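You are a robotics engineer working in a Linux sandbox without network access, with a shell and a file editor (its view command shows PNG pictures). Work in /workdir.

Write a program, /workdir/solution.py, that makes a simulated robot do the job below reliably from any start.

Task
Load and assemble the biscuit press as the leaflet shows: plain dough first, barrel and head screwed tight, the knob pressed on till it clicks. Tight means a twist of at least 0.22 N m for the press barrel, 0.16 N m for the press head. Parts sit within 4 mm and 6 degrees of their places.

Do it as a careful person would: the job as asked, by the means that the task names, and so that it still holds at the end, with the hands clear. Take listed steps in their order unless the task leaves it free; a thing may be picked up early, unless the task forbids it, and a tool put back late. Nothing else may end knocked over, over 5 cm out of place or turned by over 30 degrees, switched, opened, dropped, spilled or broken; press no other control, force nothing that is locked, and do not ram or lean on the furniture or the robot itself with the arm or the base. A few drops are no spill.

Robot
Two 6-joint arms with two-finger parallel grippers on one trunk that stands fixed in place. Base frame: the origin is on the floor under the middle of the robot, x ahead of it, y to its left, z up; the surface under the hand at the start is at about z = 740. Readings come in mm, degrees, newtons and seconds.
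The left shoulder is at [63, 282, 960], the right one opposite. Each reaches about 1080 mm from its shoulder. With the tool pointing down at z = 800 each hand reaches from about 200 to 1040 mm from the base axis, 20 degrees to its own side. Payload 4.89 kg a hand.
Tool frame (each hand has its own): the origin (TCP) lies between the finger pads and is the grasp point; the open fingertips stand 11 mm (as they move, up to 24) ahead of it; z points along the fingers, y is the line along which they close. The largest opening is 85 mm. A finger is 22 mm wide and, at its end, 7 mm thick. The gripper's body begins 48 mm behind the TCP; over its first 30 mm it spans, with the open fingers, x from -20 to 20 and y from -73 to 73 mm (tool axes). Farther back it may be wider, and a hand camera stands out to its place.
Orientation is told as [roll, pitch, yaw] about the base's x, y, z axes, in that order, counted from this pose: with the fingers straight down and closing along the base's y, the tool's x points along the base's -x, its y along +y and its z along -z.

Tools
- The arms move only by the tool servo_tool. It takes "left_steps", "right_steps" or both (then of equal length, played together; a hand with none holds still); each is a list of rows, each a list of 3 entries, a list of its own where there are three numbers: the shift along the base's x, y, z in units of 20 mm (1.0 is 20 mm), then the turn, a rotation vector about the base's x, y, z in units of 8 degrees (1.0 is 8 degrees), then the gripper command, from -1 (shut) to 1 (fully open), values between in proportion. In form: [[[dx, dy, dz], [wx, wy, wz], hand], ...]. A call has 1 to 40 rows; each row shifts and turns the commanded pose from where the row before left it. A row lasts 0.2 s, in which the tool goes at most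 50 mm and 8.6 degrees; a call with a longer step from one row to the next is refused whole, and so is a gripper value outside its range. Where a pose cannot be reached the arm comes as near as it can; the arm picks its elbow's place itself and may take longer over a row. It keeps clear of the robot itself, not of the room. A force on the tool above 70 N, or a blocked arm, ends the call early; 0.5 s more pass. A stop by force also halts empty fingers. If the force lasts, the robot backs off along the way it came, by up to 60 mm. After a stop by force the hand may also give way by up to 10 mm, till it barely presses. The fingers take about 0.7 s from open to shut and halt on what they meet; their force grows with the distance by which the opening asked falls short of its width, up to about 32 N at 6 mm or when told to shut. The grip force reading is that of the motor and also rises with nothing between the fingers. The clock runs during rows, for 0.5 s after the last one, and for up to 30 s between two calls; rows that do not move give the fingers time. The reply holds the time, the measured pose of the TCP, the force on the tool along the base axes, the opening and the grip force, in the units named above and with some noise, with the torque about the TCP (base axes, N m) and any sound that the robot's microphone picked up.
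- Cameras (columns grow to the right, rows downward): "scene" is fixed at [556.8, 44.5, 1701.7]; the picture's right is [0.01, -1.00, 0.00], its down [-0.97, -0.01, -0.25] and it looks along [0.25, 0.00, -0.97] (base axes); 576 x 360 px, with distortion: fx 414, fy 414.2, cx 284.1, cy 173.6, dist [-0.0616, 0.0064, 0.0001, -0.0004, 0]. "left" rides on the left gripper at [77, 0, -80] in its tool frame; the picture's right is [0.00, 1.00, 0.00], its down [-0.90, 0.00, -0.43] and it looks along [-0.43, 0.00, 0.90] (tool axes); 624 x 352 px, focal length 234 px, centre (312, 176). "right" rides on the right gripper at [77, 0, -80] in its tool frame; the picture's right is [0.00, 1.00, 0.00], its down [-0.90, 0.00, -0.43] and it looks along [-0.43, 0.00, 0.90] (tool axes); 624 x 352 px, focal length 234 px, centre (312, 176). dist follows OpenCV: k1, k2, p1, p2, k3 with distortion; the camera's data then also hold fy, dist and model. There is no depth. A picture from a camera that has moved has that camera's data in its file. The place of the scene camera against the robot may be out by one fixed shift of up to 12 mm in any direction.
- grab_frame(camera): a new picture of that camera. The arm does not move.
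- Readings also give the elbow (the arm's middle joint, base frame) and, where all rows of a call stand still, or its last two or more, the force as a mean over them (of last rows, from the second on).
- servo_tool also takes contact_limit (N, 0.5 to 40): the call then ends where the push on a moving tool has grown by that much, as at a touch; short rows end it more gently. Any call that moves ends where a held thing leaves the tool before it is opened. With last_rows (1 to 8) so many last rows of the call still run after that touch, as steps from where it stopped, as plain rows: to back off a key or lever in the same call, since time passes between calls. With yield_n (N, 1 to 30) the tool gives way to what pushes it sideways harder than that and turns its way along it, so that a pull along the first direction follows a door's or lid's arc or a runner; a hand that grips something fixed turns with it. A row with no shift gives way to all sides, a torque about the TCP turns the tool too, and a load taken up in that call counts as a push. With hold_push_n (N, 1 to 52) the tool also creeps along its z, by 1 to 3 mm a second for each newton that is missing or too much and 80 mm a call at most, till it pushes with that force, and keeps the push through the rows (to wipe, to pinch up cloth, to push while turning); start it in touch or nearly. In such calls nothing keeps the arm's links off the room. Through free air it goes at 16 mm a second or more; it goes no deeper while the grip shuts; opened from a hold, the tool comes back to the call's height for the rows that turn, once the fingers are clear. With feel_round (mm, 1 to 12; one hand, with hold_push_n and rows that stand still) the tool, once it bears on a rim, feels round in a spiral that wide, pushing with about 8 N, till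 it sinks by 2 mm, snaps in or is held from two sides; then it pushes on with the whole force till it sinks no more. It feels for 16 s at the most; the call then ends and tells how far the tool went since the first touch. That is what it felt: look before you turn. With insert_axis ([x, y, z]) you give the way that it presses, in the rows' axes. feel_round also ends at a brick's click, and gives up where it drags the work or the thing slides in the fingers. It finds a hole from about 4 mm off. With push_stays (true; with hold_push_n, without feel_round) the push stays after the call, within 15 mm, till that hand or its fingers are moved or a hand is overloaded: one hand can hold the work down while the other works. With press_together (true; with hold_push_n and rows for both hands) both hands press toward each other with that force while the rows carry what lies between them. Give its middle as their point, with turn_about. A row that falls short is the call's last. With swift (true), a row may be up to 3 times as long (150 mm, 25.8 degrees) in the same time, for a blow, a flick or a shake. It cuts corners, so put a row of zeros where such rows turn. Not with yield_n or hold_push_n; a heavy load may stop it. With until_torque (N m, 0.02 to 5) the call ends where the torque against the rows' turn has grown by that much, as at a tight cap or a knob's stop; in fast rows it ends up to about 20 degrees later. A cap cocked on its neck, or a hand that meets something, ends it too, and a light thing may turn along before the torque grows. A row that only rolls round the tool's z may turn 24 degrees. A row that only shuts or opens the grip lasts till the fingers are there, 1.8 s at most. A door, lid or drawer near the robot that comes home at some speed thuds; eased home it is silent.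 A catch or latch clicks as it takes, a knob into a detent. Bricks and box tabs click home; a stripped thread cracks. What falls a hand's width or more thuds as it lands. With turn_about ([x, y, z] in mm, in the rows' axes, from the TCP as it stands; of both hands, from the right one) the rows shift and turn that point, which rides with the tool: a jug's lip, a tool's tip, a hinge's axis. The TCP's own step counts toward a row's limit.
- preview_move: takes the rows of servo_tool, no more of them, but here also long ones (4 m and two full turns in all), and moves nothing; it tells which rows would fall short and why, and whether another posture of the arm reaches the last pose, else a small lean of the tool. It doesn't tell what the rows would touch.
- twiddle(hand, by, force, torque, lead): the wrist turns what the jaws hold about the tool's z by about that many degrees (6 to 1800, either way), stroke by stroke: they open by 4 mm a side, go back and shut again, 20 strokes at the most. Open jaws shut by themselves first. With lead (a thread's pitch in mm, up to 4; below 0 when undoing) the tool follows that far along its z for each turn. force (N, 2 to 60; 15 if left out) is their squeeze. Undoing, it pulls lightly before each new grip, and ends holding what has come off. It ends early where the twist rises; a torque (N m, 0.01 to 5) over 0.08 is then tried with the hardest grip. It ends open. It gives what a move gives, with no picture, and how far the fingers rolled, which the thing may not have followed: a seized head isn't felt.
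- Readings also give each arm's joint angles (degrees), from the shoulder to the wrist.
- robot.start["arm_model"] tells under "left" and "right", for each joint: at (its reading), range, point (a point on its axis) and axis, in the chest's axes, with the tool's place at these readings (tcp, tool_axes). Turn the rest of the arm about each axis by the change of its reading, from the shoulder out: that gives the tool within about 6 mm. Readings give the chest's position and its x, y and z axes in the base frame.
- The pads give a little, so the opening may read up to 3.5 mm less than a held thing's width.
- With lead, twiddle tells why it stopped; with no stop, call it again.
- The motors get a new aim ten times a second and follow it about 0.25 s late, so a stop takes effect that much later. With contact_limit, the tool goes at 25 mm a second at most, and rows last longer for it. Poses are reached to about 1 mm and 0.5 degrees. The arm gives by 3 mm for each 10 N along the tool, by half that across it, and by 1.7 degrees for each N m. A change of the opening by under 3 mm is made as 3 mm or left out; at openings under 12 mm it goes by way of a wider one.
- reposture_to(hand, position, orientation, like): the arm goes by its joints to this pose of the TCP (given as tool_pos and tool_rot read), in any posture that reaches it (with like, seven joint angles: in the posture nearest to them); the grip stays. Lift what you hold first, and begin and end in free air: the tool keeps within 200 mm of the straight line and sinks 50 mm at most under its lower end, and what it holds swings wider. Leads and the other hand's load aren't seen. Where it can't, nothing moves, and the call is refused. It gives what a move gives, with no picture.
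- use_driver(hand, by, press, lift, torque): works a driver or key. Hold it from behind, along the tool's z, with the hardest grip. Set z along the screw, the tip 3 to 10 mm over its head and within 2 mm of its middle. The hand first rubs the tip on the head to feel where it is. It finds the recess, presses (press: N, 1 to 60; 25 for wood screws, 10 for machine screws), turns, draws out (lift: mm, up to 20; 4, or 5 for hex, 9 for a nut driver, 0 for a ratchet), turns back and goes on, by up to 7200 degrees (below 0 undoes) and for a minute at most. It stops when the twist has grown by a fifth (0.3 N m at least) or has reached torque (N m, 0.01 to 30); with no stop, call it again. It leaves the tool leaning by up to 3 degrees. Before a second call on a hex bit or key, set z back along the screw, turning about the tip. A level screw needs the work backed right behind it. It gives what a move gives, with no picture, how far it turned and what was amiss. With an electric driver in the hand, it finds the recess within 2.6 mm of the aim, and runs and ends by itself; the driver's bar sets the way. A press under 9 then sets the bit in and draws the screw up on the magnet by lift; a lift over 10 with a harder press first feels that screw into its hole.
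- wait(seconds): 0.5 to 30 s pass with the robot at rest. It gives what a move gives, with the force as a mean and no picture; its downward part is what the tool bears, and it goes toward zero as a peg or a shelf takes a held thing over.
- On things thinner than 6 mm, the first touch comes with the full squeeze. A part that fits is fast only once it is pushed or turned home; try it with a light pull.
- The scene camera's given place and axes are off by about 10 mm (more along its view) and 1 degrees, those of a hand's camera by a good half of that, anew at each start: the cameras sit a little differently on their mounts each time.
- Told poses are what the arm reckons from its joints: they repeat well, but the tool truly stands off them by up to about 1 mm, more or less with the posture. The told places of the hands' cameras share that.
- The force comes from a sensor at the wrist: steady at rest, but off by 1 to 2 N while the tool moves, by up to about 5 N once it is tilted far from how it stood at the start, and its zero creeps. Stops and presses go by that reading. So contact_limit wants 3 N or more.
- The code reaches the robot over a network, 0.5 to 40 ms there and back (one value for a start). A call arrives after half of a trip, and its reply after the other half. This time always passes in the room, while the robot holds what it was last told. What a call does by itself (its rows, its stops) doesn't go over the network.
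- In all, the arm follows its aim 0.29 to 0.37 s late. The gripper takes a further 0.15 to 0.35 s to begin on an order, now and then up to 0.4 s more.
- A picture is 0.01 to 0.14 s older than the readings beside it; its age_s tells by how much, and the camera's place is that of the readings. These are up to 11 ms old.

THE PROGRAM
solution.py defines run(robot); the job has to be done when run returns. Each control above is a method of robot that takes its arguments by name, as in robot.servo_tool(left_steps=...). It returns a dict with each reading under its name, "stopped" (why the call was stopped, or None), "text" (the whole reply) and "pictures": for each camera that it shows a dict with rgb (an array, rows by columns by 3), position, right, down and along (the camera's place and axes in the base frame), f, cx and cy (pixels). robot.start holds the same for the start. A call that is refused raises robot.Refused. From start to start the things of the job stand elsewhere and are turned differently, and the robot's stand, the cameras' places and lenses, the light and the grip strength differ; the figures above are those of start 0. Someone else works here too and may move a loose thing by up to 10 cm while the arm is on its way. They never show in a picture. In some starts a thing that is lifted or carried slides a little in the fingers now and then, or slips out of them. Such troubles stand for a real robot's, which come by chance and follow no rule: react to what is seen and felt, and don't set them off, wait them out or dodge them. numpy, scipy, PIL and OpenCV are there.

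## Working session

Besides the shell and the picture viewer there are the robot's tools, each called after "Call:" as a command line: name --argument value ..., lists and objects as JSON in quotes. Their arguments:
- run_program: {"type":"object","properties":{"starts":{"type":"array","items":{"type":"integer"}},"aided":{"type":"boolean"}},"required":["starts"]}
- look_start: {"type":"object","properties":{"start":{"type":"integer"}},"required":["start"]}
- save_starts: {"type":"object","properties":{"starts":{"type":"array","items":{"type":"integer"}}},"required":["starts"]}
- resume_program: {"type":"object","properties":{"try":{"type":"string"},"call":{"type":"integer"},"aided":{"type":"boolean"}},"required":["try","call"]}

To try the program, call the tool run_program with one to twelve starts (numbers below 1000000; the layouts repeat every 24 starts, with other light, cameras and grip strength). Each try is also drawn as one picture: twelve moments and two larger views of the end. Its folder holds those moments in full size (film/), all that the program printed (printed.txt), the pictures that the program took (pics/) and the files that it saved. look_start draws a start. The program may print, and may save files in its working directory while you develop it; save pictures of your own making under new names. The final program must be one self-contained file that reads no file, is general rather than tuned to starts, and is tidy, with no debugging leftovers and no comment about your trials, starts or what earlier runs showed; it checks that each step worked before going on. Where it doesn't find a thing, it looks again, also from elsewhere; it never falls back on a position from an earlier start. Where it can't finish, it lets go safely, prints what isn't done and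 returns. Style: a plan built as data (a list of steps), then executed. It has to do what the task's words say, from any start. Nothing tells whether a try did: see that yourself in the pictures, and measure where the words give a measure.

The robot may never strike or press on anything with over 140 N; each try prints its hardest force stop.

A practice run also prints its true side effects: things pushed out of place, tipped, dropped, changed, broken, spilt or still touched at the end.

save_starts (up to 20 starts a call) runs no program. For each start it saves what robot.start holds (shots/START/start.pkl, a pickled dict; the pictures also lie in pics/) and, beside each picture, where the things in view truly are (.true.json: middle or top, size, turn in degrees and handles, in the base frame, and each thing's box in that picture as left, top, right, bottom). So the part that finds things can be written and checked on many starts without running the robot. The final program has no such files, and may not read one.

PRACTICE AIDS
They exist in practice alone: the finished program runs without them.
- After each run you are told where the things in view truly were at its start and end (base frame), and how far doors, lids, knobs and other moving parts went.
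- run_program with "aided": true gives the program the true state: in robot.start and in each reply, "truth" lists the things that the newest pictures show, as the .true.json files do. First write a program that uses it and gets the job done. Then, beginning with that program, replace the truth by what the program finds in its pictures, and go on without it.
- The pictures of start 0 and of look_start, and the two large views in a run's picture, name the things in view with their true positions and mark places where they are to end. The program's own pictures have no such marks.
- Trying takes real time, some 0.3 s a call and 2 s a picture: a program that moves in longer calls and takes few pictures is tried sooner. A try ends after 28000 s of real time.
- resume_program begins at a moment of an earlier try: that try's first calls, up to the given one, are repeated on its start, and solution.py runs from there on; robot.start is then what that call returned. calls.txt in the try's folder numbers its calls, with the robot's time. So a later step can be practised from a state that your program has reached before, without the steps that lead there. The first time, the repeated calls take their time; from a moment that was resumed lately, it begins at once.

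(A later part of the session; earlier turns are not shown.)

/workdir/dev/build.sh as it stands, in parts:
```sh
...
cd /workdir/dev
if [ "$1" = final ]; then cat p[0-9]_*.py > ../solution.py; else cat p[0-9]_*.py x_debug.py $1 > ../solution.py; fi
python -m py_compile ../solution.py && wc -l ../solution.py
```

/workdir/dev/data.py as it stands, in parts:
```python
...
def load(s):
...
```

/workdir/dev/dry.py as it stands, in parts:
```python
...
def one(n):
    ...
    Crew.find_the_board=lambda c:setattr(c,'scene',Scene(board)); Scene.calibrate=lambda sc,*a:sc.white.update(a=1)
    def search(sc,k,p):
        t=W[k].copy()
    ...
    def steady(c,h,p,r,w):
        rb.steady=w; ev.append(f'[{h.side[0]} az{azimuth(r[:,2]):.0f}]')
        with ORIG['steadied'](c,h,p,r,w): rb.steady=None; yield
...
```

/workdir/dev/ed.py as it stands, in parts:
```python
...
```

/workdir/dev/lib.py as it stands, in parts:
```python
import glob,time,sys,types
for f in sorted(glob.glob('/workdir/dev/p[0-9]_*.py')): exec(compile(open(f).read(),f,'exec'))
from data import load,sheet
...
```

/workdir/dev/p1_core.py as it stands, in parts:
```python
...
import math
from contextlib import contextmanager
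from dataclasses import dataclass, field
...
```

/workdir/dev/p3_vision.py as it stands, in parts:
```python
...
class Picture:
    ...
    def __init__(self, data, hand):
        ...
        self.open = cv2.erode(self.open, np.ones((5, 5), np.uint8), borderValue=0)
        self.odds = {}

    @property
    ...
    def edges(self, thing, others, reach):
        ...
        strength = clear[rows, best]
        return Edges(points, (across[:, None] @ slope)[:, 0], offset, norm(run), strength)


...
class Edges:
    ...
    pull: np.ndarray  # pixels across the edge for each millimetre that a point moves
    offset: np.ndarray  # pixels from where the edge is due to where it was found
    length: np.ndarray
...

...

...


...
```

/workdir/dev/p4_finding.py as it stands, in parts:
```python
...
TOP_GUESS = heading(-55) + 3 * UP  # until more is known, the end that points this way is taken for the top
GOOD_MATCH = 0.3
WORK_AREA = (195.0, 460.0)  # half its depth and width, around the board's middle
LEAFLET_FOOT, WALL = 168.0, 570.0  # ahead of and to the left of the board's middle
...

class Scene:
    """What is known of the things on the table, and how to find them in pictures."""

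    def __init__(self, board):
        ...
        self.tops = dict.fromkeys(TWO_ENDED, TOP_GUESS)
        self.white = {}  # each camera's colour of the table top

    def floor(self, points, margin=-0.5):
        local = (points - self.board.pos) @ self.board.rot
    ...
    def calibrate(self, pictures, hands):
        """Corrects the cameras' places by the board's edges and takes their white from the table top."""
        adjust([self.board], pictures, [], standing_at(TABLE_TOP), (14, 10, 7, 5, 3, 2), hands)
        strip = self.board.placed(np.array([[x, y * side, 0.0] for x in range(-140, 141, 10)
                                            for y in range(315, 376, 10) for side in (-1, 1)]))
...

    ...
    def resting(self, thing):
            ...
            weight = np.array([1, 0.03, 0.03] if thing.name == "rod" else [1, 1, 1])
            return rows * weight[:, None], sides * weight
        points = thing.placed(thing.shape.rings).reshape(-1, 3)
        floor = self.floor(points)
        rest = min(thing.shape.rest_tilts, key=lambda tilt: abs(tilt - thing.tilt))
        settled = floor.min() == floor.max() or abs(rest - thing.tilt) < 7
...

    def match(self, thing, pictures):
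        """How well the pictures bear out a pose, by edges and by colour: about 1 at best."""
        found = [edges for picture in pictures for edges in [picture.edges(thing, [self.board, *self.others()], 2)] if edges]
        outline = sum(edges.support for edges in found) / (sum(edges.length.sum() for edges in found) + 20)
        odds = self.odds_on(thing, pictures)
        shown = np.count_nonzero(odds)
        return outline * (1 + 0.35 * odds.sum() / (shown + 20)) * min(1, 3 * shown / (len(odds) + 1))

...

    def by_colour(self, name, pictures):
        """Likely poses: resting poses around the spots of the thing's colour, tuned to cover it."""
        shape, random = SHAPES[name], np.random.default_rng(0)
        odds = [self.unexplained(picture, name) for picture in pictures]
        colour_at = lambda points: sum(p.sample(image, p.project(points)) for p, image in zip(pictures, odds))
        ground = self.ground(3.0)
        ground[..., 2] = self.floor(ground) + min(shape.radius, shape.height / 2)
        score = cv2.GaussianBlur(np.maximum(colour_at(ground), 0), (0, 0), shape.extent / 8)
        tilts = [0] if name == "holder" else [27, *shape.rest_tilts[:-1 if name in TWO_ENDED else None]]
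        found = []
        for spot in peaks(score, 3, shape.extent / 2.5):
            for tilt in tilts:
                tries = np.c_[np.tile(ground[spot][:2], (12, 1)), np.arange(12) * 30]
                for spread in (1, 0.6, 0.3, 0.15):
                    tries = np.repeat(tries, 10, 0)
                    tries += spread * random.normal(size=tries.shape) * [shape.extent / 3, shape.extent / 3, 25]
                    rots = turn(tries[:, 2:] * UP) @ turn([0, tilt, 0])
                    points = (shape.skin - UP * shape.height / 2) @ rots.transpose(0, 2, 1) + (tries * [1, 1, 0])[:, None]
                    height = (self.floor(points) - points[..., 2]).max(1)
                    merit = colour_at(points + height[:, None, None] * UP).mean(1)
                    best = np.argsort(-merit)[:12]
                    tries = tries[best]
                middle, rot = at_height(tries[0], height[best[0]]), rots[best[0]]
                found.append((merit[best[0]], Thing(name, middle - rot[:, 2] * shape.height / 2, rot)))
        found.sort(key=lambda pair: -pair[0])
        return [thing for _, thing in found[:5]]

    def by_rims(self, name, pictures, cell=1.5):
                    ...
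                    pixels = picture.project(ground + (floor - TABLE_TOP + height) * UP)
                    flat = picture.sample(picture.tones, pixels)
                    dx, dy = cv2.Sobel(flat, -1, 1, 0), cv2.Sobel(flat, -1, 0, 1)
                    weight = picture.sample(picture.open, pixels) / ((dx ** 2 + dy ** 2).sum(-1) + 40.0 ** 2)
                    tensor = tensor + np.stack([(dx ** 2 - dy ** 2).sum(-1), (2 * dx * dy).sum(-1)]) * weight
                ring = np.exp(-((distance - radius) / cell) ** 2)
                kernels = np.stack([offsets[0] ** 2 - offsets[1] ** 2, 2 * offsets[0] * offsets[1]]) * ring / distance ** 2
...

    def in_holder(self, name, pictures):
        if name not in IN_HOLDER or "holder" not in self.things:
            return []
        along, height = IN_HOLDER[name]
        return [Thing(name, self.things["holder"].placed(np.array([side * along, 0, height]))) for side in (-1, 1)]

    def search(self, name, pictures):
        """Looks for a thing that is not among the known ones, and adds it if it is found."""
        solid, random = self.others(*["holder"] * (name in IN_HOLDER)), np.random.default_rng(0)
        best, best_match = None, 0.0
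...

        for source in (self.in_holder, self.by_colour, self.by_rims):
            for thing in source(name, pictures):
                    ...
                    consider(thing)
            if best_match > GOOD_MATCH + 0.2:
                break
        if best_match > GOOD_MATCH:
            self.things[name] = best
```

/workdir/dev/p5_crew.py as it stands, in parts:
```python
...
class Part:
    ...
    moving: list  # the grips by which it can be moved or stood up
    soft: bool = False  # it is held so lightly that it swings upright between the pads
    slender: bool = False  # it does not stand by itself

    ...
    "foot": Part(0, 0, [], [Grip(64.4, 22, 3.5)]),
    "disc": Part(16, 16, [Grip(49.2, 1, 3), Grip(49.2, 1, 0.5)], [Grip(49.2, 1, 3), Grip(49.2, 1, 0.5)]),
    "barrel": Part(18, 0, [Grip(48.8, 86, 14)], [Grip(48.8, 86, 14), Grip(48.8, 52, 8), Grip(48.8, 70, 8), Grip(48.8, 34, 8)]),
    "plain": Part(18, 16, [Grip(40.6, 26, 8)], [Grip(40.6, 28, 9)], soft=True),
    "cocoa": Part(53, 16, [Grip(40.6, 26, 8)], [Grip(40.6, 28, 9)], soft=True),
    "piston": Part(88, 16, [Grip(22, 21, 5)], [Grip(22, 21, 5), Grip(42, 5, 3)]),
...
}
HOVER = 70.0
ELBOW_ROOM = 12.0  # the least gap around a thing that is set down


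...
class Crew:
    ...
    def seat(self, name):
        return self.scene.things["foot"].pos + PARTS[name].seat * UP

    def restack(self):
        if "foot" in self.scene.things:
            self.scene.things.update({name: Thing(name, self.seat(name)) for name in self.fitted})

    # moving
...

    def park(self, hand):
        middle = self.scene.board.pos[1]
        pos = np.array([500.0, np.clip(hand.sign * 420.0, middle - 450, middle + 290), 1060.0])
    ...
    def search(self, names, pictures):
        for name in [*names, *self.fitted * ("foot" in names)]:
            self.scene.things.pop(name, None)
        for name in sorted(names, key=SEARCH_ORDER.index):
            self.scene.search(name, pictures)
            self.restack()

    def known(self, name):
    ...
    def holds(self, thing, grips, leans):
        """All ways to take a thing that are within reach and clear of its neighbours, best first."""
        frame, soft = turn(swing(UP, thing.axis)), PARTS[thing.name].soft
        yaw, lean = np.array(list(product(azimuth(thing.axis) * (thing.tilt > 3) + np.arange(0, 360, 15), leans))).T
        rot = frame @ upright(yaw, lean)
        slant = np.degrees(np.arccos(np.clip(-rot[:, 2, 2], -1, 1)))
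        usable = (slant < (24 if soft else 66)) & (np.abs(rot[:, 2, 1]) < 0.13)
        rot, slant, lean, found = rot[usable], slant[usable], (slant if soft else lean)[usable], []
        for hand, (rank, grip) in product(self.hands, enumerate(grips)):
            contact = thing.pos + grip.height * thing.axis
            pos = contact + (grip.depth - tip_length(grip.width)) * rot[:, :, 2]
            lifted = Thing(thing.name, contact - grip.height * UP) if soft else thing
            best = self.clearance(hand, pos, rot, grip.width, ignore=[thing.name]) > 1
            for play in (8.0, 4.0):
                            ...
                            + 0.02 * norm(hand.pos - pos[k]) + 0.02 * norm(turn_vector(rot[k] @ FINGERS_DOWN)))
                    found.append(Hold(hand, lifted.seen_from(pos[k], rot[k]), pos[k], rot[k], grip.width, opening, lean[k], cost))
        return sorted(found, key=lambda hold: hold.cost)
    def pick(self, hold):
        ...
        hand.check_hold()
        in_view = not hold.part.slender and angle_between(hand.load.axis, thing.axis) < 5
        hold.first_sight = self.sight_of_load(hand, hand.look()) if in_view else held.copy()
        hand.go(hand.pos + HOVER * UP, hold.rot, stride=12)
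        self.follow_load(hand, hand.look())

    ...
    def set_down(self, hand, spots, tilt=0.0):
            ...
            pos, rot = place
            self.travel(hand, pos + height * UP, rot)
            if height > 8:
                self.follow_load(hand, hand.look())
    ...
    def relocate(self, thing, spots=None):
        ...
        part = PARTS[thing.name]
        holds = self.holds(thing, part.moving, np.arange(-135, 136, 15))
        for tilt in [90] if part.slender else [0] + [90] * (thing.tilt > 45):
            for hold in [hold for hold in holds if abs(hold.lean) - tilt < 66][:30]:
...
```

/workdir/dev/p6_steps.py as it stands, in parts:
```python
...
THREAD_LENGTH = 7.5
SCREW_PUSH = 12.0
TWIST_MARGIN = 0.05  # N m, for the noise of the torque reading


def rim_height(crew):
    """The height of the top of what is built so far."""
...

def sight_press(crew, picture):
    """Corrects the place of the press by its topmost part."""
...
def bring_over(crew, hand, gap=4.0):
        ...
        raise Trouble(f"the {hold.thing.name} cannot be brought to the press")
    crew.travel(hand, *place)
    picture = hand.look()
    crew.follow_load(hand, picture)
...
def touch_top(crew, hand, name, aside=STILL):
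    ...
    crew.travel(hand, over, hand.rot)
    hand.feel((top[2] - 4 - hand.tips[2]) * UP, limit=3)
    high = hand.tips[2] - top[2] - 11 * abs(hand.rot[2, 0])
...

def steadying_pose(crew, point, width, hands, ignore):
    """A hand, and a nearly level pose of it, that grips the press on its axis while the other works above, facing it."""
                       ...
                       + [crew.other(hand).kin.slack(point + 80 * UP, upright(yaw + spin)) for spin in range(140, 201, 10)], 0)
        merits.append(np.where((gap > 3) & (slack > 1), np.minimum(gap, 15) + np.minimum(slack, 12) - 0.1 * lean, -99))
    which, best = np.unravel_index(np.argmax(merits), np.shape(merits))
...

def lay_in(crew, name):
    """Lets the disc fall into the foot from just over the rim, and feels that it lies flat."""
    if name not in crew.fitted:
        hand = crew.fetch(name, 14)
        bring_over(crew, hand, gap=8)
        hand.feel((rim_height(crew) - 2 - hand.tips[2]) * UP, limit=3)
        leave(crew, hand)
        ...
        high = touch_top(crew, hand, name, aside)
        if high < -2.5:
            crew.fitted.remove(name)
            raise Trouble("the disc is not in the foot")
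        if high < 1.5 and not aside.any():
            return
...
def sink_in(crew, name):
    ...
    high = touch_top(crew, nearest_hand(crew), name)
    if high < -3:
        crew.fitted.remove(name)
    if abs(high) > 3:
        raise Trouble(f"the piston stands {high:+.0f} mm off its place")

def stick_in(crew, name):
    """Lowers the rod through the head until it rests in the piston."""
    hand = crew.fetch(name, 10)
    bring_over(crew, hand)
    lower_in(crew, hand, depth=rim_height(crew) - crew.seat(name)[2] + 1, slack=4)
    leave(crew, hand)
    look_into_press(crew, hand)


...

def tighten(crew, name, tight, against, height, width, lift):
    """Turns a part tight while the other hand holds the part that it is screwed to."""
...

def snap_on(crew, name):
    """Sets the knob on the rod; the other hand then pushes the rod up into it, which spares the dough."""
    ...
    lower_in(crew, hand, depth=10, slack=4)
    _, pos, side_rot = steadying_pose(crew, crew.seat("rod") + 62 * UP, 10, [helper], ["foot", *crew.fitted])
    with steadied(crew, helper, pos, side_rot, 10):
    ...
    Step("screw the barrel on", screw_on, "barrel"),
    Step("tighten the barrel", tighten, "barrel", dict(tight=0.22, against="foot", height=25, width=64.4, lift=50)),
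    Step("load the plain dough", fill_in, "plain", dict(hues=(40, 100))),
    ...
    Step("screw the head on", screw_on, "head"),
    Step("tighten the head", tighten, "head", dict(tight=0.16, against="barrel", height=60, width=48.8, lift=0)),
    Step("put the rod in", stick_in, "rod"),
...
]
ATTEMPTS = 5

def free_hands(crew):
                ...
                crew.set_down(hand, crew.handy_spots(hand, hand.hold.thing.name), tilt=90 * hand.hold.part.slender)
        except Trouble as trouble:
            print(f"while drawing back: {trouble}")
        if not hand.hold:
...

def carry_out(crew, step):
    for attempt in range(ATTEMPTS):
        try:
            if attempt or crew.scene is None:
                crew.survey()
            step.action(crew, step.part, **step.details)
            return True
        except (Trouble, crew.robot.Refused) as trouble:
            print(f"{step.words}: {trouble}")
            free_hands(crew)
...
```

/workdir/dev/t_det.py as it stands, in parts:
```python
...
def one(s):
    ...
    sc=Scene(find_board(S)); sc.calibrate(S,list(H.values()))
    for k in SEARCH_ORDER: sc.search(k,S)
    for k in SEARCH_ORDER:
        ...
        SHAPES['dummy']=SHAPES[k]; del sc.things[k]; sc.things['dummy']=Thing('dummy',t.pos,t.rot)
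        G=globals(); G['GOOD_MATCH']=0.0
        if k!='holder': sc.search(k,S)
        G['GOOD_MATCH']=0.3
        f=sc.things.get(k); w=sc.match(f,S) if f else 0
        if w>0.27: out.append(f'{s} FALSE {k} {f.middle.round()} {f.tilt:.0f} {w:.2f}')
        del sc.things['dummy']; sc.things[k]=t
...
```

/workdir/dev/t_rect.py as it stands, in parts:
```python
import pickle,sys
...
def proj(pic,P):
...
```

```bash
cd /workdir/dev; python - <<'E'
from ed import sub
# ---- vision
sub('p3_vision.py','''        return Edges(points, (across[:, None] @ slope)[:, 0], offset, norm(run), strength)
''','''        return Edges(points, (across[:, None] @ slope)[:, 0], across, offset, norm(run), strength)

    @staticmethod
    def grain(tones):
        """The direction of the edge at each pixel, as a doubled angle so that both its senses count alike."""
        dx, dy = cv2.Sobel(tones, -1, 1, 0), cv2.Sobel(tones, -1, 0, 1)
        return np.dstack([(dx ** 2 - dy ** 2).sum(-1), (2 * dx * dy).sum(-1)]) / ((dx ** 2 + dy ** 2).sum(-1) + 40.0 ** 2)[..., None]

    def sweep(self, thing, moves):
        """For each of many small moves of a thing, the length of its edges that the picture bears out."""
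        edges = self.edges(thing, [], 1)
        if edges is None:
            return np.zeros(len(moves))
        if self.soft_grain is None:
            self.soft_grain = cv2.GaussianBlur(self.grain(self.tones), (0, 0), 1.2) * self.open[..., None]
        x, y = edges.across[::3].T
        due = np.c_[x * x - y * y, 2 * x * y] * edges.length[::3, None] / (edges.length[::3].sum() + 10)
        return (self.sample(self.soft_grain, self.project(edges.points[::3] + moves[:, None])) * due).sum((1, 2))
''')
sub('p3_vision.py','''        self.odds = {}
''','''        self.odds, self.soft_grain = {}, None
''')
sub('p3_vision.py','''    offset: np.ndarray  # pixels from''','''    across: np.ndarray  # the direction across the edge in the picture
    offset: np.ndarray  # pixels from''')
sub('p4_finding.py','''                    flat = picture.sample(picture.tones, pixels)
                    dx, dy = cv2.Sobel(flat, -1, 1, 0), cv2.Sobel(flat, -1, 0, 1)
                    weight = picture.sample(picture.open, pixels) / ((dx ** 2 + dy ** 2).sum(-1) + 40.0 ** 2)
                    tensor = tensor + np.stack([(dx ** 2 - dy ** 2).sum(-1), (2 * dx * dy).sum(-1)]) * weight
''','''                    grain = picture.grain(picture.sample(picture.tones, pixels))
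                    tensor = tensor + np.moveaxis(grain, -1, 0) * picture.sample(picture.open, pixels)
''')
sub('p4_finding.py','''GOOD_MATCH = 0.3
''','''GOOD_MATCH, SURE_MATCH = 0.3, 0.6
LEANING = 27.0  # the tilt of a thing that stands half off the board
''')
sub('p4_finding.py','''        self.white = {}  # each camera's colour of the table top
''','''        self.white = {}  # each camera's colour of the table top
        self.summit = None  # the middle of the top of the half-built press
''')
sub('p4_finding.py','''        adjust([self.board], pictures, [], standing_at(TABLE_TOP), (14, 10, 7, 5, 3, 2), hands)
''','''        rough, fits = find_board(pictures) or self.board, []
        for ahead in (0, 8, -8):  # a fit can catch on the table's edge, which runs close beside the board's
            board = rough.copy()
            board.nudge(ahead * heading(0))
            for hand in hands:
                hand.lens_fix, hand.lens_trust = np.zeros(6), np.diag(1 / LENS_SPREAD)
            adjust([board], pictures, [], standing_at(TABLE_TOP), (14, 10, 7, 5, 3, 2), hands)
            fits.append((self.outline(board, pictures), board, [(hand.lens_fix, hand.lens_trust) for hand in hands]))
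        _, self.board, lenses = max(fits, key=lambda fit: fit[0])
        for hand, lens in zip(hands, lenses):
            hand.lens_fix, hand.lens_trust = lens
''')
sub('p4_finding.py','''    def match(self, thing, pictures):
        """How well the pictures bear out a pose, by edges and by colour: about 1 at best."""
        found = [edges for picture in pictures for edges in [picture.edges(thing, [self.board, *self.others()], 2)] if edges]
        outline = sum(edges.support for edges in found) / (sum(edges.length.sum() for edges in found) + 20)
        odds = self.odds_on(thing, pictures)
        shown = np.count_nonzero(odds)
        return outline * (1 + 0.35''','''    def outline(self, thing, pictures):
        """The share of a thing's edges that are where they are due."""
        found = [edges for picture in pictures for edges in [picture.edges(thing, [self.board, *self.others()], 2)] if edges]
        return sum(edges.support for edges in found) / (sum(edges.length.sum() for edges in found) + 20)

    def match(self, thing, pictures):
        """How well the pictures bear out a pose, by edges and by colour: about 1 at best."""
        odds = self.odds_on(thing, pictures)
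        shown = np.count_nonzero(odds)
        return self.outline(thing, pictures) * (1 + 0.35''')
sub('p4_finding.py','''            return rows * weight[:, None], sides * weight
        points''','''            return rows * weight[:, None], sides * weight
        if self.summit is not None and norm(thing.pos - self.summit) < 15:
            return standing_at(thing.pos[2])(thing)[0][1:], 30 * swing(thing.axis, UP)[:2]
        points''')
sub('p4_finding.py','''    def by_colour(self, name, pictures):
        """Likely poses: resting poses around the spots of the thing's colour, tuned to cover it."""
        shape, random = SHAPES[name], np.random.default_rng(0)
        odds = [self.unexplained(picture, name) for picture in pictures]
        colour_at = lambda points: sum(p.sample(image, p.project(points)) for p, image in zip(pictures, odds))
        ground = self.ground(3.0)
        ground[..., 2] = self.floor(ground) + min(shape.radius, shape.height / 2)
        score = cv2.GaussianBlur(np.maximum(colour_at(ground), 0), (0, 0), shape.extent / 8)
        tilts = [0] if name == "holder" else [27, *shape.rest_tilts[:-1 if name in TWO_ENDED else None]]
        found = []
        for spot in peaks(score, 3, shape.extent / 2.5):
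            for tilt in tilts:
                tries = np.c_[np.tile(ground[spot][:2], (12, 1)), np.arange(12) * 30]
                for spread in (1, 0.6, 0.3, 0.15):
                    tries = np.repeat(tries, 10, 0)
                    tries += spread * random.normal(size=tries.shape) * [shape.extent / 3, shape.extent / 3, 25]
                    rots = turn(tries[:, 2:] * UP) @ turn([0, tilt, 0])
                    points = (shape.skin - UP * shape.height / 2) @ rots.transpose(0, 2, 1) + (tries * [1, 1, 0])[:, None]
                    height = (self.floor(points) - points[..., 2]).max(1)
                    merit = colour_at(points + height[:, None, None] * UP).mean(1)
                    best = np.argsort(-merit)[:12]
                    tries = tries[best]
                middle, rot = at_height(tries[0], height[best[0]]), rots[best[0]]
                found.append((merit[best[0]], Thing(name, middle - rot[:, 2] * shape.height / 2, rot)))
        found.sort(key=lambda pair: -pair[0])
        return [thing for _, thing in found[:5]]
''','''    def leads(self, name, pictures):
        """The odds of a thing's colour as a function of points, and the (spot, tilt) pairs that are worth trying."""
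        shape, odds = SHAPES[name], [self.unexplained(picture, name) for picture in pictures]
        colour_at = lambda points: sum(p.sample(image, p.project(points)) for p, image in zip(pictures, odds))
        ground = self.ground(3.0)
        ground[..., 2] = self.floor(ground) + min(shape.radius, shape.height / 2)
        score = cv2.GaussianBlur(np.maximum(colour_at(ground), 0), (0, 0), shape.extent / 8)
        tilts = [0] if name == "holder" else [LEANING, *shape.rest_tilts[:-1 if name in TWO_ENDED else None]]
        return colour_at, list(product([ground[spot] for spot in peaks(score, 3, shape.extent / 2.5)], tilts))

    def by_colour(self, name, pictures):
        """Likely poses: resting poses around the spots of the thing's colour, tuned to cover it."""
        shape, random, found = SHAPES[name], np.random.default_rng(0), []
        colour_at, leads = self.leads(name, pictures)
        for spot, tilt in leads:
            tries = np.c_[np.tile(spot[:2], (12, 1)), np.arange(12) * 30]
            for spread in (1, 0.6, 0.3, 0.15):
                tries = np.repeat(tries, 10, 0)
                tries += spread * random.normal(size=tries.shape) * [shape.extent / 3, shape.extent / 3, 25]
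                rots = turn(tries[:, 2:] * UP) @ turn([0, tilt, 0])
                points = (shape.skin - UP * shape.height / 2) @ rots.transpose(0, 2, 1) + (tries * [1, 1, 0])[:, None]
                height = (self.floor(points) - points[..., 2]).max(1)
                merit = colour_at(points + height[:, None, None] * UP).mean(1)
                best = np.argsort(-merit)[:12]
                tries = tries[best]
            middle, rot = at_height(tries[0], height[best[0]]), rots[best[0]]
            found.append((merit[best[0]], Thing(name, middle - rot[:, 2] * shape.height / 2, rot)))
        return best_of(found, 5)

    def by_outline(self, name, pictures):
        """Likely poses: of all resting poses around the spots of the thing's colour, those whose edges show."""
        shape, found = SHAPES[name], []
        shifts = np.array(list(product(np.arange(-24, 25, 3.0), np.arange(-24, 25, 3.0), [0])))
        for spot, tilt in self.leads(name, pictures)[1]:
            showing = [picture for picture in pictures if picture.sample(picture.open, picture.project(spot[None]))[0]]
            nearest = sorted(showing, key=lambda picture: norm(picture.eye - spot))[:4]
            for yaw in range(0, 360, 15) if tilt % 180 else [0]:
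                thing = Thing(name, STILL, turn(yaw * UP) @ turn([0, tilt, 0]))
                thing.nudge(spot - thing.middle)
                hull = thing.placed(shape.hull[::2]) + shifts[:, None]
                moves = shifts + (self.floor(hull) - hull[..., 2]).max(1)[:, None] * UP
                merit = sum((picture.sweep(thing, moves) for picture in nearest), np.zeros(len(moves)))
                thing.nudge(moves[merit.argmax()])
                found.append((merit.max(), thing))
        return best_of(found, 8)
''')
sub('p4_finding.py','''class Scene:
''','''def best_of(pairs, count):
    return [thing for _, thing in sorted(pairs, key=lambda pair: -pair[0])[:count]]


class Scene:
''')
sub('p4_finding.py','''    def in_holder(self, name, pictures):
        if name not in IN_HOLDER or "holder" not in self.things:
            return []
        along, height = IN_HOLDER[name]
        return [Thing(name, self.things["holder"].placed(np.array([side * along, 0, height]))) for side in (-1, 1)]

    def search(self, name, pictures):
        """Looks for a thing that is not among the known ones, and adds it if it is found."""
''','''    def raised(self, name, pictures):
        """Likely poses off the board: in the holder, or on top of the press for a part that has slipped there."""
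        if name in IN_HOLDER and "holder" in self.things:
            along, height = IN_HOLDER[name]
            return [Thing(name, self.things["holder"].placed(np.array([side * along, 0, height]))) for side in (-1, 1)]
        if name in ("barrel", "head", "knob") and self.summit is not None:
            return [Thing(name, self.summit - sunk * UP) for sunk in (2, 10)]
        return []

    def search(self, name, pictures, least):
        """Looks for a thing that is not among the known ones, and adds it if it matches at least so well."""
''')
sub('p4_finding.py','''(self.in_holder, self.by_colour, self.by_rims):''','''(self.raised, self.by_colour, self.by_rims, self.by_outline):''')
sub('p4_finding.py','''            if best_match > GOOD_MATCH + 0.2:
                break
        if best_match > GOOD_MATCH:
            self.things[name] = best''','''            if best_match > SURE_MATCH:
                break
        if best_match > least:
            self.things[name] = best''')
sub('p5_crew.py','''        for name in [*names, *self.fitted * ("foot" in names)]:
            self.scene.things.pop(name, None)
        for name in sorted(names, key=SEARCH_ORDER.index):
            self.scene.search(name, pictures)
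            self.restack()
''','''        """Finds these things anew; those that are plain to see come first, so that no other is taken for them."""
        for name in [*names, *self.fitted * ("foot" in names)]:
            self.scene.things.pop(name, None)
        for least, name in product((SURE_MATCH, GOOD_MATCH)[len(names) == 1:], sorted(names, key=SEARCH_ORDER.index)):
            if name not in self.scene.things:
                self.scene.search(name, pictures, GOOD_MATCH if name in ("foot", "holder") else least)
                self.restack()
''')
sub('p5_crew.py','''        return self.scene.things["foot"].pos + PARTS[name].seat * UP

    def restack(self):
        if "foot" in self.scene.things:
            self.scene.things.update({name: Thing(name, self.seat(name)) for name in self.fitted})
''','''        return self.known("foot").pos + PARTS[name].seat * UP

    def rim_height(self):
        """The height of the top of what is built so far."""
        return max(self.seat(name)[2] + SHAPES[name].height for name in ("foot", *self.fitted))

    def restack(self):
        """Puts the fitted parts where the foot is."""
        if self.fitted and "foot" in self.scene.things:
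            self.scene.things.update({name: Thing(name, self.seat(name)) for name in self.fitted})
            self.scene.summit = at_height(self.seat("foot"), self.rim_height())
''')
s=open('p6_steps.py').read()
a=s.index('def rim_height(crew):'); b=s.index('def sight_press')
s=(s[:a]+s[b:]).replace('rim_height(crew)','crew.rim_height()'); open('p6_steps.py','w').write(s)
E
cat > t_off.py <<'E'
"""re-runs searches of a run offline: t_off.py RUN name k0 n"""
from pics import *
def again(run,name,k0,n):
    P=pickle.load(open(glob.glob(f'/workdir/runs/{run}*/pics.pkl')[0],'rb')); last=P[min(k0+n,len(P)-1)]
    pics=[revive(dict(e,fix=[x for x in P[:k0+n+12] if x['side']==e['side']][-1]['fix'],white={}))[0] for e in P[k0:k0+n]]; sc=revive(last)[1]; sc.things.pop(name,None)
    t0=time.time(); sc.search(name,pics,0); t=sc.things.get(name); o=P[k0+n-1]['truth'].get(NAMES[name])
    print(run,name,k0,n,t and (t.middle.round().tolist(),round(t.tilt),round(azimuth(t.axis)),round(sc.match(t,pics),2)),'true',o and (o['centre'],o['tilt']),f'{time.time()-t0:.1f}s')
if __name__=='__main__':
    a=sys.argv[1:]
    for i in range(0,len(a),4): again(a[i],a[i+1],int(a[i+2]),int(a[i+3]))
E
grep "search cocoa.* 2 " ../runs/047_start16/log.txt | cut -c1-120
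python t_off.py 047_start19 piston 0 10 047_start16 piston 0 10 047_start16 cocoa 63 2 047_start16 cocoa 87 2
```

```text
[400 t597] search cocoa [63] 2 [884.0, -300.0, 760.0] err [-1.0, -0.9, 0.9] tilt 90.2/93 m=0.55 0.7s
[513 t779] search cocoa [87] 2 [884.0, -287.0, 760.0] err [-0.3, -0.4, 1.0] tilt 90.4/93 m=0.48 1.3s
[637 t972] search cocoa [113] 2 MISSING 1.2s
[728 t1123] search cocoa [136] 2 [887.0, -276.0, 758.0] err [1.2, 0.4, -1.5] tilt 0.0/93 m=0.31 1.3s
[830 t1285] search cocoa [160] 2 [883.0, -275.0, 760.0] err [-3.5, 1.2, 1.2] tilt 90.2/93 m=0.38 1.1s
[943 t1464] search cocoa [186] 2 [886.0, -276.0, 757.0] err [1.1, -0.6, -1.5] tilt 0.0/93 m=0.32 1.2s
047_start19 piston 0 10 ([675.0, 103.0, 756.0], 122, 0, np.float64(0.18)) true ([751.0, -317.0, 760.0], 27) 8.4s
047_start16 piston 0 10 ([757.0, -261.0, 765.0], 0, 87, np.float64(0.24)) true ([757.0, -266.0, 760.0], 27) 9.2s
047_start16 cocoa 63 2 ([885.0, -299.0, 760.0], 90, -89, np.float64(0.74)) true ([885.0, -299.0, 759.0], 93) 0.6s
047_start16 cocoa 87 2 ([884.0, -287.0, 759.0], 91, -97, np.float64(0.78)) true ([884.0, -287.0, 759.0], 93) 0.6s
```

```bash
cd /workdir/dev; cat > t_p.py <<'E'
from pics import *
ims=[]
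for run in ('047_start19','047_start16'):
    P=load_run(run); n=10
    pics=[revive(dict(e,fix=[x for x in P[:22] if x['side']==e['side']][-1]['fix'],white={}))[0] for e in P[:n]]; sc=revive(P[n])[1]
    o=P[9]['truth'][NAMES['piston']]
    t=Thing('piston',STILL,turn(-90*UP)@turn([0,27,0])); t.nudge(o['centre']-t.middle+[0,-2,2]); m=sc.fit(t,pics); print(m,t.middle,t.tilt,azimuth(t.axis),sc.outline(t,pics))
    print([s.round() for s,_ in sc.leads('piston',pics)[1][::4]],SHAPES['piston'].rest_tilts)
    print([(x.middle.round().tolist(),round(x.tilt)) for x in sc.by_rims('piston',pics)])
    for i in (3,4):
        p=pics[i]; ims.append(cv2.resize(crop(p,draw(p,[t],[sc.board],4),t,45,4),(300,300)))
    ca=sc.leads('piston',pics)[0]; g=sc.ground(3.0); g[...,2]=sc.floor(g)+13; im=np.clip(ca(g)*12+60,0,255).astype(np.uint8).T; ims.append(cv2.resize(np.dstack([im]*3),(300,300)))
sheet(ims,3)
E
python t_p.py
```

```text
0.5916769023059286 [ 750.18259617 -318.16179984  761.43360901] 28.34296862139746 -90.48380868708394 0.6191289181186589
[array([677.,  20., 753.]), array([677.,  20., 753.]), array([677., 107., 753.]), array([ 683., -358.,  753.])] [0.0, 90.0, 122.0053832080835, 180.0]
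[([904.0, -94.0, 765.0], 0), ([918.0, -234.0, 765.0], 0), ([727.0, -89.0, 765.0], 0), ([911.0, -91.0, 753.0], 0), ([721.0, -92.0, 753.0], 0), ([924.0, -241.0, 753.0], 0)]
0.6694237808137208 [ 757.53521039 -265.6580034   761.20549955] 27.204127760649335 -89.46788446290361 0.6524438570067063
[array([623.,  55., 753.]), array([623.,  55., 753.]), array([ 640., -320.,  753.]), array([ 637., -347.,  753.])] [0.0, 90.0, 122.0053832080835, 180.0]
[([835.0, 13.0, 765.0], 0), ([915.0, 110.0, 765.0], 0), ([859.0, -200.0, 765.0], 0), ([841.0, 13.0, 753.0], 0), ([916.0, 111.0, 753.0], 0), ([759.0, -265.0, 753.0], 0)]
```

View /workdir/v.png

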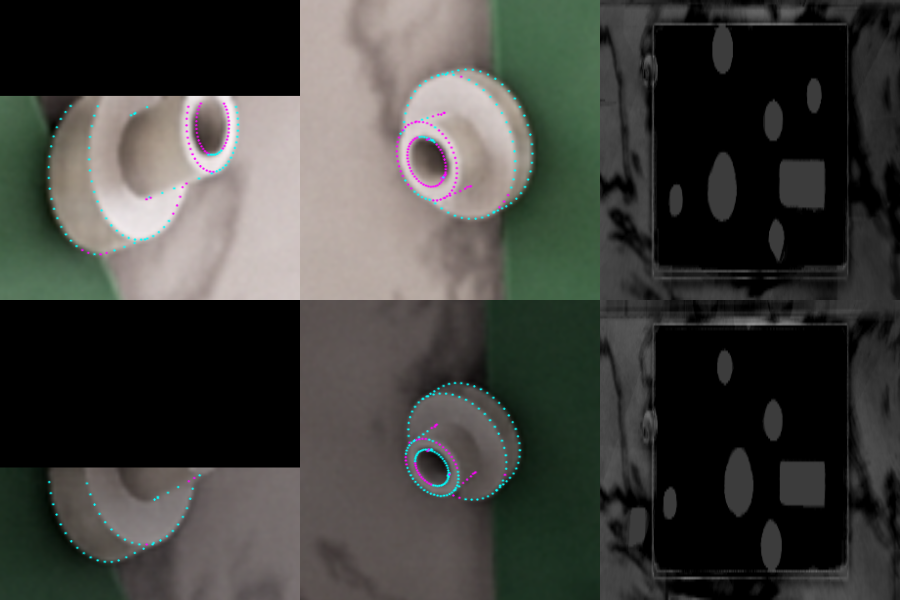

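```bash
cd /workdir/dev; python - <<'E'
from ed import sub
sub('p4_finding.py','''        """Likely poses: of all resting poses around the spots of the thing's colour, those whose edges show."""
        shape, found = SHAPES[name], []
        shifts = np.array(list(product(np.arange(-24, 25, 3.0), np.arange(-24, 25, 3.0), [0])))
        for spot, tilt in self.leads(name, pictures)[1]:
            showing = [picture for picture in pictures if picture.sample(picture.open, picture.project(spot[None]))[0]]
            nearest = sorted(showing, key=lambda picture: norm(picture.eye - spot))[:4]
            for yaw in range(0, 360, 15) if tilt % 180 else [0]:
                thing = Thing(name, STILL, turn(yaw * UP) @ turn([0, tilt, 0]))
                thing.nudge(spot - thing.middle)
                hull = thing.placed(shape.hull[::2]) + shifts[:, None]
                moves = shifts + (self.floor(hull) - hull[..., 2]).max(1)[:, None] * UP
                merit = sum((picture.sweep(thing, moves) for picture in nearest), np.zeros(len(moves)))
                thing.nudge(moves[merit.argmax()])
                found.append((merit.max(), thing))
        return best_of(found, 8)
''','''        """Likely poses by their edges: resting at the spots of the thing's colour, or leaning off the board."""
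        shape, (depth, width), found = SHAPES[name], self.board.shape.stretch, []
        shifts = np.array(list(product(np.arange(-24, 25, 3.0), np.arange(-24, 25, 3.0), [0])))
        tries = [(spot, tilt, yaw) for spot, tilt in self.leads(name, pictures)[1] for yaw in range(0, 360, 15 if tilt % 180 else 360)]
        for yaw, out, along in ((0, depth, width), (90, width, depth), (180, depth, width), (270, width, depth)):
            tries += [(self.board.placed(out * heading(yaw) + aside * heading(yaw + 90) + 20 * UP), LEANING, yaw)
                      for aside in np.arange(-along, along + 40, 45)]
        for spot, tilt, yaw in tries:
            thing = Thing(name, STILL, self.board.rot @ turn(yaw * UP) @ turn([0, tilt, 0]))
            thing.nudge(spot - thing.middle)
            hull = thing.placed(shape.hull[::2]) + shifts[:, None]
            moves = shifts + (self.floor(hull) - hull[..., 2]).max(1)[:, None] * UP
            showing = [picture for picture in pictures if picture.sample(picture.open, picture.project(spot[None]))[0]]
            nearest = sorted(showing, key=lambda picture: norm(picture.eye - spot))[:4]
            merit = sum((picture.sweep(thing, moves) for picture in nearest), np.zeros(len(moves)))
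            thing.nudge(moves[merit.argmax()])
            found.append((merit.max(), thing))
        return best_of(found, 8)
''')
E
python t_off.py 047_start19 piston 0 10 047_start16 piston 0 10 047_start16 piston 66 10 047_start16 cocoa 113 2 047_start16 cocoa 136 2 047_start16 cocoa 160 2 047_start16 cocoa 186 2; grep "search disc" ../runs/047_start12/log.txt | cut -c1-140 | head -8
```

```text
047_start19 piston 0 10 ([750.0, -318.0, 761.0], 28, -91, np.float64(0.59)) true ([751.0, -317.0, 760.0], 27) 9.5s
047_start16 piston 0 10 ([758.0, -266.0, 761.0], 27, -89, np.float64(0.67)) true ([757.0, -266.0, 760.0], 27) 11.0s
047_start16 piston 66 10 ([758.0, -266.0, 761.0], 27, -90, np.float64(0.68)) true ([757.0, -266.0, 760.0], 26) 11.0s
047_start16 cocoa 113 2 ([884.0, -275.0, 760.0], 90, -98, np.float64(0.45)) true ([886.0, -276.0, 759.0], 93) 2.4s
047_start16 cocoa 136 2 ([884.0, -275.0, 760.0], 90, -98, np.float64(0.44)) true ([886.0, -276.0, 759.0], 93) 2.3s
047_start16 cocoa 160 2 ([884.0, -275.0, 760.0], 90, -98, np.float64(0.45)) true ([886.0, -276.0, 759.0], 93) 2.6s
047_start16 cocoa 186 2 ([883.0, -274.0, 760.0], 90, -99, np.float64(0.45)) true ([885.0, -275.0, 759.0], 93) 2.7s
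[386 t583] search disc [79] 2 [900.0, 267.0, 793.0] err [-1.3, -0.2, -0.0] tilt 0.0/0 m=1.01 0.3s
[448 t672] search disc [84] 10 [732.0, -161.0, 753.0] err [157.8, -815.9, 752.0] tilt 0.0/0 m=0.38 4.8s
[501 t779] search disc [105] 2 MISSING 1.1s
[541 t836] search disc [107] 10 [733.0, -156.0, 753.0] err [159.3, -811.5, 752.0] tilt 0.0/0 m=0.39 4.8s
[568 t898] search disc [122] 2 [794.0, 382.0, 753.0] err [220.1, -273.2, 752.0] tilt 0.0/0 m=0.56 0.9s
[622 t975] search disc [125] 10 [728.0, -160.0, 753.0] err [154.3, -815.0, 752.0] tilt 0.0/0 m=0.41 4.6s
[677 t1082] search disc [146] 2 [914.0, 186.0, 793.0] err [340.1, -468.9, 792.0] tilt 0.0/0 m=0.38 1.6s
[732 t1162] search disc [149] 10 [732.0, -161.0, 753.0] err [157.8, -815.9, 752.0] tilt 0.0/0 m=0.38 5.0s
```

```bash
cd /workdir/dev; python - <<'E'
s=open('t_det.py').read()
s=s.replace("for k in SEARCH_ORDER: sc.search(k,S)","for least in (SURE_MATCH,GOOD_MATCH):\n        for k in SEARCH_ORDER:\n            if k not in sc.things: sc.search(k,S,GOOD_MATCH if k in('foot','holder') else least)")
s=s.replace("if k!='holder': sc.search(k,S)","if k not in('holder','foot'): sc.search(k,S,0)").replace("G['GOOD_MATCH']=0.0","pass").replace("G['GOOD_MATCH']=0.3","pass")
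s=s.replace("        if w>0.27:","        if w>0.3:")
open('t_det.py','w').write(s)
E
mkdir -p /tmp/det && cp *.py /tmp/det/ && sed -i 's#/workdir/dev/p\[0-9\]#/tmp/det/p[0-9]#' /tmp/det/lib.py && (cd /tmp/det && nohup python t_det.py > /tmp/det/out.txt 2>&1 &) ; echo started
```

```text
started
```

```bash
cd /workdir/dev; python - <<'E'
from ed import sub
f='p5_crew.py'
sub(f,"    soft: bool = False  # it is held so lightly that it swings upright between the pads\n","    soft: bool = False  # it takes only a light grip\n")
sub(f,'''    "disc": Part(16, 16, [Grip(49.2, 1, 3), Grip(49.2, 1, 0.5)], [Grip(49.2, 1, 3), Grip(49.2, 1, 0.5)]),''','''    "disc": Part(16, 16, [Grip(49.2, 1, 5.5), Grip(49.2, 1, 0.5)], [Grip(49.2, 1, 5.5), Grip(49.2, 1, 0.5)]),''')
sub(f,'''"plain": Part(18, 16, [Grip(40.6, 26, 8)], [Grip(40.6, 28, 9)], soft=True),''','''"plain": Part(18, 16, [Grip(40.6, 26, 8)], [Grip(40.6, 19, 6)], soft=True),''')
sub(f,'''"cocoa": Part(53, 16, [Grip(40.6, 26, 8)], [Grip(40.6, 28, 9)], soft=True),''','''"cocoa": Part(53, 16, [Grip(40.6, 26, 8)], [Grip(40.6, 19, 6)], soft=True),''')
sub(f,"HOVER = 70.0\n","HOVER = 70.0\nCARRY = 42.0  # the height over the board at which a load is carried\n")
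sub(f,"        frame, soft = turn(swing(UP, thing.axis)), PARTS[thing.name].soft\n","")
sub(f,"        rot = frame @ upright(yaw, lean)\n","        rot = turn(swing(UP, thing.axis)) @ upright(yaw, lean)\n")
sub(f,"(slant < (24 if soft else 66))","(slant < 66)")
sub(f,"slant[usable], (slant if soft else lean)[usable], []","slant[usable], lean[usable], []")
sub(f,'''            contact = thing.pos + grip.height * thing.axis
            pos = contact + (grip.depth - tip_length(grip.width)) * rot[:, :, 2]
            lifted = Thing(thing.name, contact - grip.height * UP) if soft else thing
''','''            pos = thing.pos + grip.height * thing.axis + (grip.depth - tip_length(grip.width)) * rot[:, :, 2]
''')
sub(f,"lifted.seen_from(pos[k], rot[k])","thing.seen_from(pos[k], rot[k])")
sub(f,'''        in_view = not hold.part.slender and angle_between(hand.load.axis, thing.axis) < 5
        hold.first_sight = self.sight_of_load(hand, hand.look()) if in_view else held.copy()
        hand.go(hand.pos + HOVER * UP, hold.rot, stride=12)
''','''        hold.first_sight = held.copy() if hold.part.slender else self.sight_of_load(hand, hand.look())
        lowest = thing.placed(thing.shape.hull)[:, 2].min()
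        hand.go(hand.pos + max(BOARD_TOP + CARRY - lowest, 20) * UP, hold.rot, stride=10)
''')
sub(f,'''        holds = self.holds(thing, part.moving, np.arange(-135, 136, 15))
''','''        holds = self.holds(thing, part.fitting if part.soft and thing.tilt < 45 else part.moving, np.arange(-135, 136, 15))
''')
sub(f,'''    def park(self, hand):
''','''    def carry(self, hand, pos, rot):
        """Takes a load to a pose, low and around other things for as much of the way as there is a lane."""
        def free(start, goal):
            leg = hand.route(start, goal)
            return leg is not None and self.clearance(hand, *leg, hand.opening, hand.hold.thing, en_route=True)[1:].min() > 10

        stages = [at_height(pos + back * heading(angle), min(hand.pos[2], pos[2]))
                  for back in (80, 130, 190) for angle in range(0, 360, 30) if back < norm((pos - hand.pos)[:2]) - 20]
        for stage in sorted(stages, key=lambda stage: norm(stage - hand.pos) + 2 * norm(stage - pos)):
            if free((hand.pos, hand.rot), (stage, rot)) and free((at_height(stage, pos[2]), rot), (pos, rot)):
                hand.go(stage, rot)
                break
        self.travel(hand, pos, rot)

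    def park(self, hand):
''')
sub(f,"            self.travel(hand, pos + height * UP, rot)\n            if height > 8:","            self.carry(hand, pos + height * UP, rot)\n            if height > 8:")
f='p6_steps.py'
sub(f,"    crew.travel(hand, *place)\n","    crew.carry(hand, *place)\n")
sub(f,"hand.feel((top[2] - 4 - hand.tips[2]) * UP, limit=3)","hand.feel((top[2] - TOUCH_DEPTH - hand.tips[2]) * UP, limit=3)")
sub(f,"SCREW_PUSH = 12.0\n","SCREW_PUSH = 12.0\nTOUCH_DEPTH = 7.0  # how far the fingertips feel for a part below where its top is due\n")
sub(f,'''def lay_in(crew, name):
    """Lets the disc fall into the foot from just over the rim, and feels that it lies flat."""
    if name not in crew.fitted:
''','''def still_outside(crew, name):
    """Whether a part has yet to be brought; one that is nowhere in sight may have slipped into the press."""
    if name not in crew.scene.things:
        crew.fitted.append(name)
        crew.restack()
    return name not in crew.fitted


def not_inside(crew, name):
    crew.fitted.remove(name)
    del crew.scene.things[name]
    return Trouble(f"the {name} is not in the press")


def lay_in(crew, name):
    """Lets the disc fall into the foot from just over the rim, and feels that it lies flat."""
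    if still_outside(crew, name):
''')
sub(f,'''        bring_over(crew, hand, gap=8)
''','''        bring_over(crew, hand, gap=10)
''')
sub(f,'''        if high < -2.5:
            crew.fitted.remove(name)
            raise Trouble("the disc is not in the foot")
        if high < 1.5 and not aside.any():''','''        if high < 2 - TOUCH_DEPTH:
            raise not_inside(crew, name)
        if high < 2.6 and not aside.any():''')
sub(f,'''    if name not in crew.fitted:
        hand = crew.fetch(name, 85)''','''    if still_outside(crew, name):
        hand = crew.fetch(name, 85)''')
sub(f,'''        crew.fitted.remove(name)
        raise Trouble(f"the {name} dough is not to be seen in the barrel")''','''        raise not_inside(crew, name)''')
sub(f,'''    if name not in crew.fitted:
        hand = crew.fetch(name, 5)''','''    if still_outside(crew, name):
        hand = crew.fetch(name, 5)''')
sub(f,'''    if high < -3:
        crew.fitted.remove(name)
    if abs(high) > 3:
        raise Trouble(f"the piston stands {high:+.0f} mm off its place")''','''    if high < 1 - TOUCH_DEPTH:
        raise not_inside(crew, name)
    if high > 3:
        raise Trouble(f"the piston stands {high:.0f} mm over its place")''')
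sub(f,'''    hand = crew.fetch(name, 10)
    bring_over(crew, hand)
    lower_in(crew, hand, depth=crew.rim_height() - crew.seat(name)[2] + 1, slack=4)
    leave(crew, hand)
    look_into_press(crew, hand)
''','''    if still_outside(crew, name):
        hand = crew.fetch(name, 10)
        bring_over(crew, hand)
        lower_in(crew, hand, depth=crew.rim_height() - crew.seat(name)[2] + 1, slack=4)
        leave(crew, hand)
    high = touch_top(crew, nearest_hand(crew), name)
    if high < 1 - TOUCH_DEPTH:
        raise not_inside(crew, name)
    if high > 4:
        raise Trouble(f"the rod stands {high:.0f} mm over its place")
''')
a=open(f).read(); i=a.index('def tighten('); j=a.index('def snap_on')
open(f,'w').write(a[:i]+'''def tighten(crew, name, tight, against, height, width, lifts):
    """Turns a part tight while the other hand holds the part that it is screwed to, lifted to where that hand gets at it."""
    grip, press = PARTS[name].fitting[0], ["foot", *crew.fitted]
    point = lambda lift: crew.seat(against) + (height + lift) * UP
    for lift in lifts:
        with suppress(*[Trouble] * (lift != lifts[-1])):
            helper, _, side_rot = steadying_pose(crew, point(lift), width, crew.hands, press)
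            break
    driver = crew.other(helper)
    crew.park(helper)
    rot = upright(azimuth(side_rot[:, 2]) + 190)
    place = lambda: crew.seat(name) + (grip.height - grip.depth + tip_length(grip.width)) * UP
    holding = lambda: abs(driver.opening - grip.width) < 4
    driver.asked = grip.width + 16
    crew.travel(driver, place() + 60 * UP, rot)
    sight_press(crew, driver.look())
    if driver.feel(place() - driver.pos, limit=5, stride=4) > 3:
        raise Trouble(f"the fingers met something at the {name}")
    driver.settle(place(), rot)
    driver.grip(0)
    try:
        if holding():
            driver.shift(lift * UP, stride=6)
            driver.rest(5)
        if not holding():
            raise Trouble(f"the {name} is not between the fingers")
        idle = driver.torque[2]
        helper, pos, side_rot = steadying_pose(crew, point(lift), width, [helper], press, least_gap=2)
        with steadied(crew, helper, pos, side_rot, width):
            reached = twist(driver, tight, idle)
    finally:
        driver.rest()
        if lift and holding():
            driver.feel((place()[2] - 4 - driver.pos[2]) * UP, limit=4, stride=3)
        driver.grip(grip.width + 16)
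        driver.go(at_height(driver.pos, place()[2] + 60), driver.rot, stride=15)
    crew.park(helper)
    if reached < tight + TWIST_MARGIN:
        raise Trouble(f"the {name} took only {reached:.2f} N m")
    print(f"{name} tightened with {reached:.2f} N m")


'''+a[j:])
sub(f,"def steadying_pose(crew, point, width, hands, ignore):","def steadying_pose(crew, point, width, hands, ignore, least_gap=5):")
sub(f,"(gap > 3) & (slack > 1)","(gap > least_gap) & (slack > 1)")
sub(f,'''    _, pos, side_rot = steadying_pose(crew, crew.seat("rod") + 62 * UP, 10, [helper], ["foot", *crew.fitted])''','''    _, pos, side_rot = steadying_pose(crew, crew.seat("rod") + 62 * UP, 10, [helper], ["foot", *crew.fitted], least_gap=2)''')
sub(f,"width=64.4, lift=50)","width=64.4, lifts=(22, 36, 50, 70))")
sub(f,"width=48.8, lift=0)","width=48.8, lifts=(0, 20, 40))")
sub(f,"ATTEMPTS = 5","ATTEMPTS = 8")
sub(f,'''def carry_out(crew, step):
    for attempt in range(ATTEMPTS):
        try:
            if attempt or crew.scene is None:
                crew.survey()
''','''def take_stock(crew):
    """Looks over the table, and brings the foot back if it has left its site before the barrel is on."""
    crew.survey()
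    if crew.founded and "barrel" not in crew.fitted and norm(crew.known("foot").pos - crew.site) > 15:
        set_up(crew, "foot")


def carry_out(crew, step):
    for attempt in range(ATTEMPTS):
        try:
            if attempt or crew.scene is None:
                take_stock(crew)
''')
sub(f,"crew.founded and ","crew.site is not None and ")
sub(f,"        except (Trouble, crew.robot.Refused) as trouble:\n","        except Exception as trouble:\n")
s=open(f).read().replace("        except Trouble as trouble:\n            print(f\"while drawing","        except Exception as trouble:\n            print(f\"while drawing"); open(f,'w').write(s)
sub('p1_core.py',"from contextlib import contextmanager","from contextlib import contextmanager, suppress")
sub('x_debug.py',"def searched(r,b,sc,name,pics):","def searched(r,b,sc,name,pics,least):")
sub('x_debug.py',"wrap(G,'steadying_pose',lambda r,b,*a:","wrap(G,'steadying_pose',lambda r,b,*a,**k:")
sub('x_debug.py',"traceback.format_exc().strip().splitlines()[-1]))","traceback.format_exc().strip().splitlines()[-1] if 'Trouble:' in traceback.format_exc()[-200:] else traceback.format_exc()[-900:]))")
sub('x_debug.py',"'col',round(c.scene.colour_share(w,p),2))","'col',round(c.scene.colour_share(w,p),2),'sq',hand.squeeze)")
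sub('dry.py',"    def search(sc,k,p):","    def search(sc,k,p,least):")
sub('dry.py',"ev.append(f'[{h.side[0]} az{azimuth(r[:,2]):.0f}]')","ev.append(f'[{h.side[0]} az{azimuth(r[:,2]):.0f} z{p[2]:.0f}]')")
E
cat /tmp/det/out.txt
```

```text
(no output)
```

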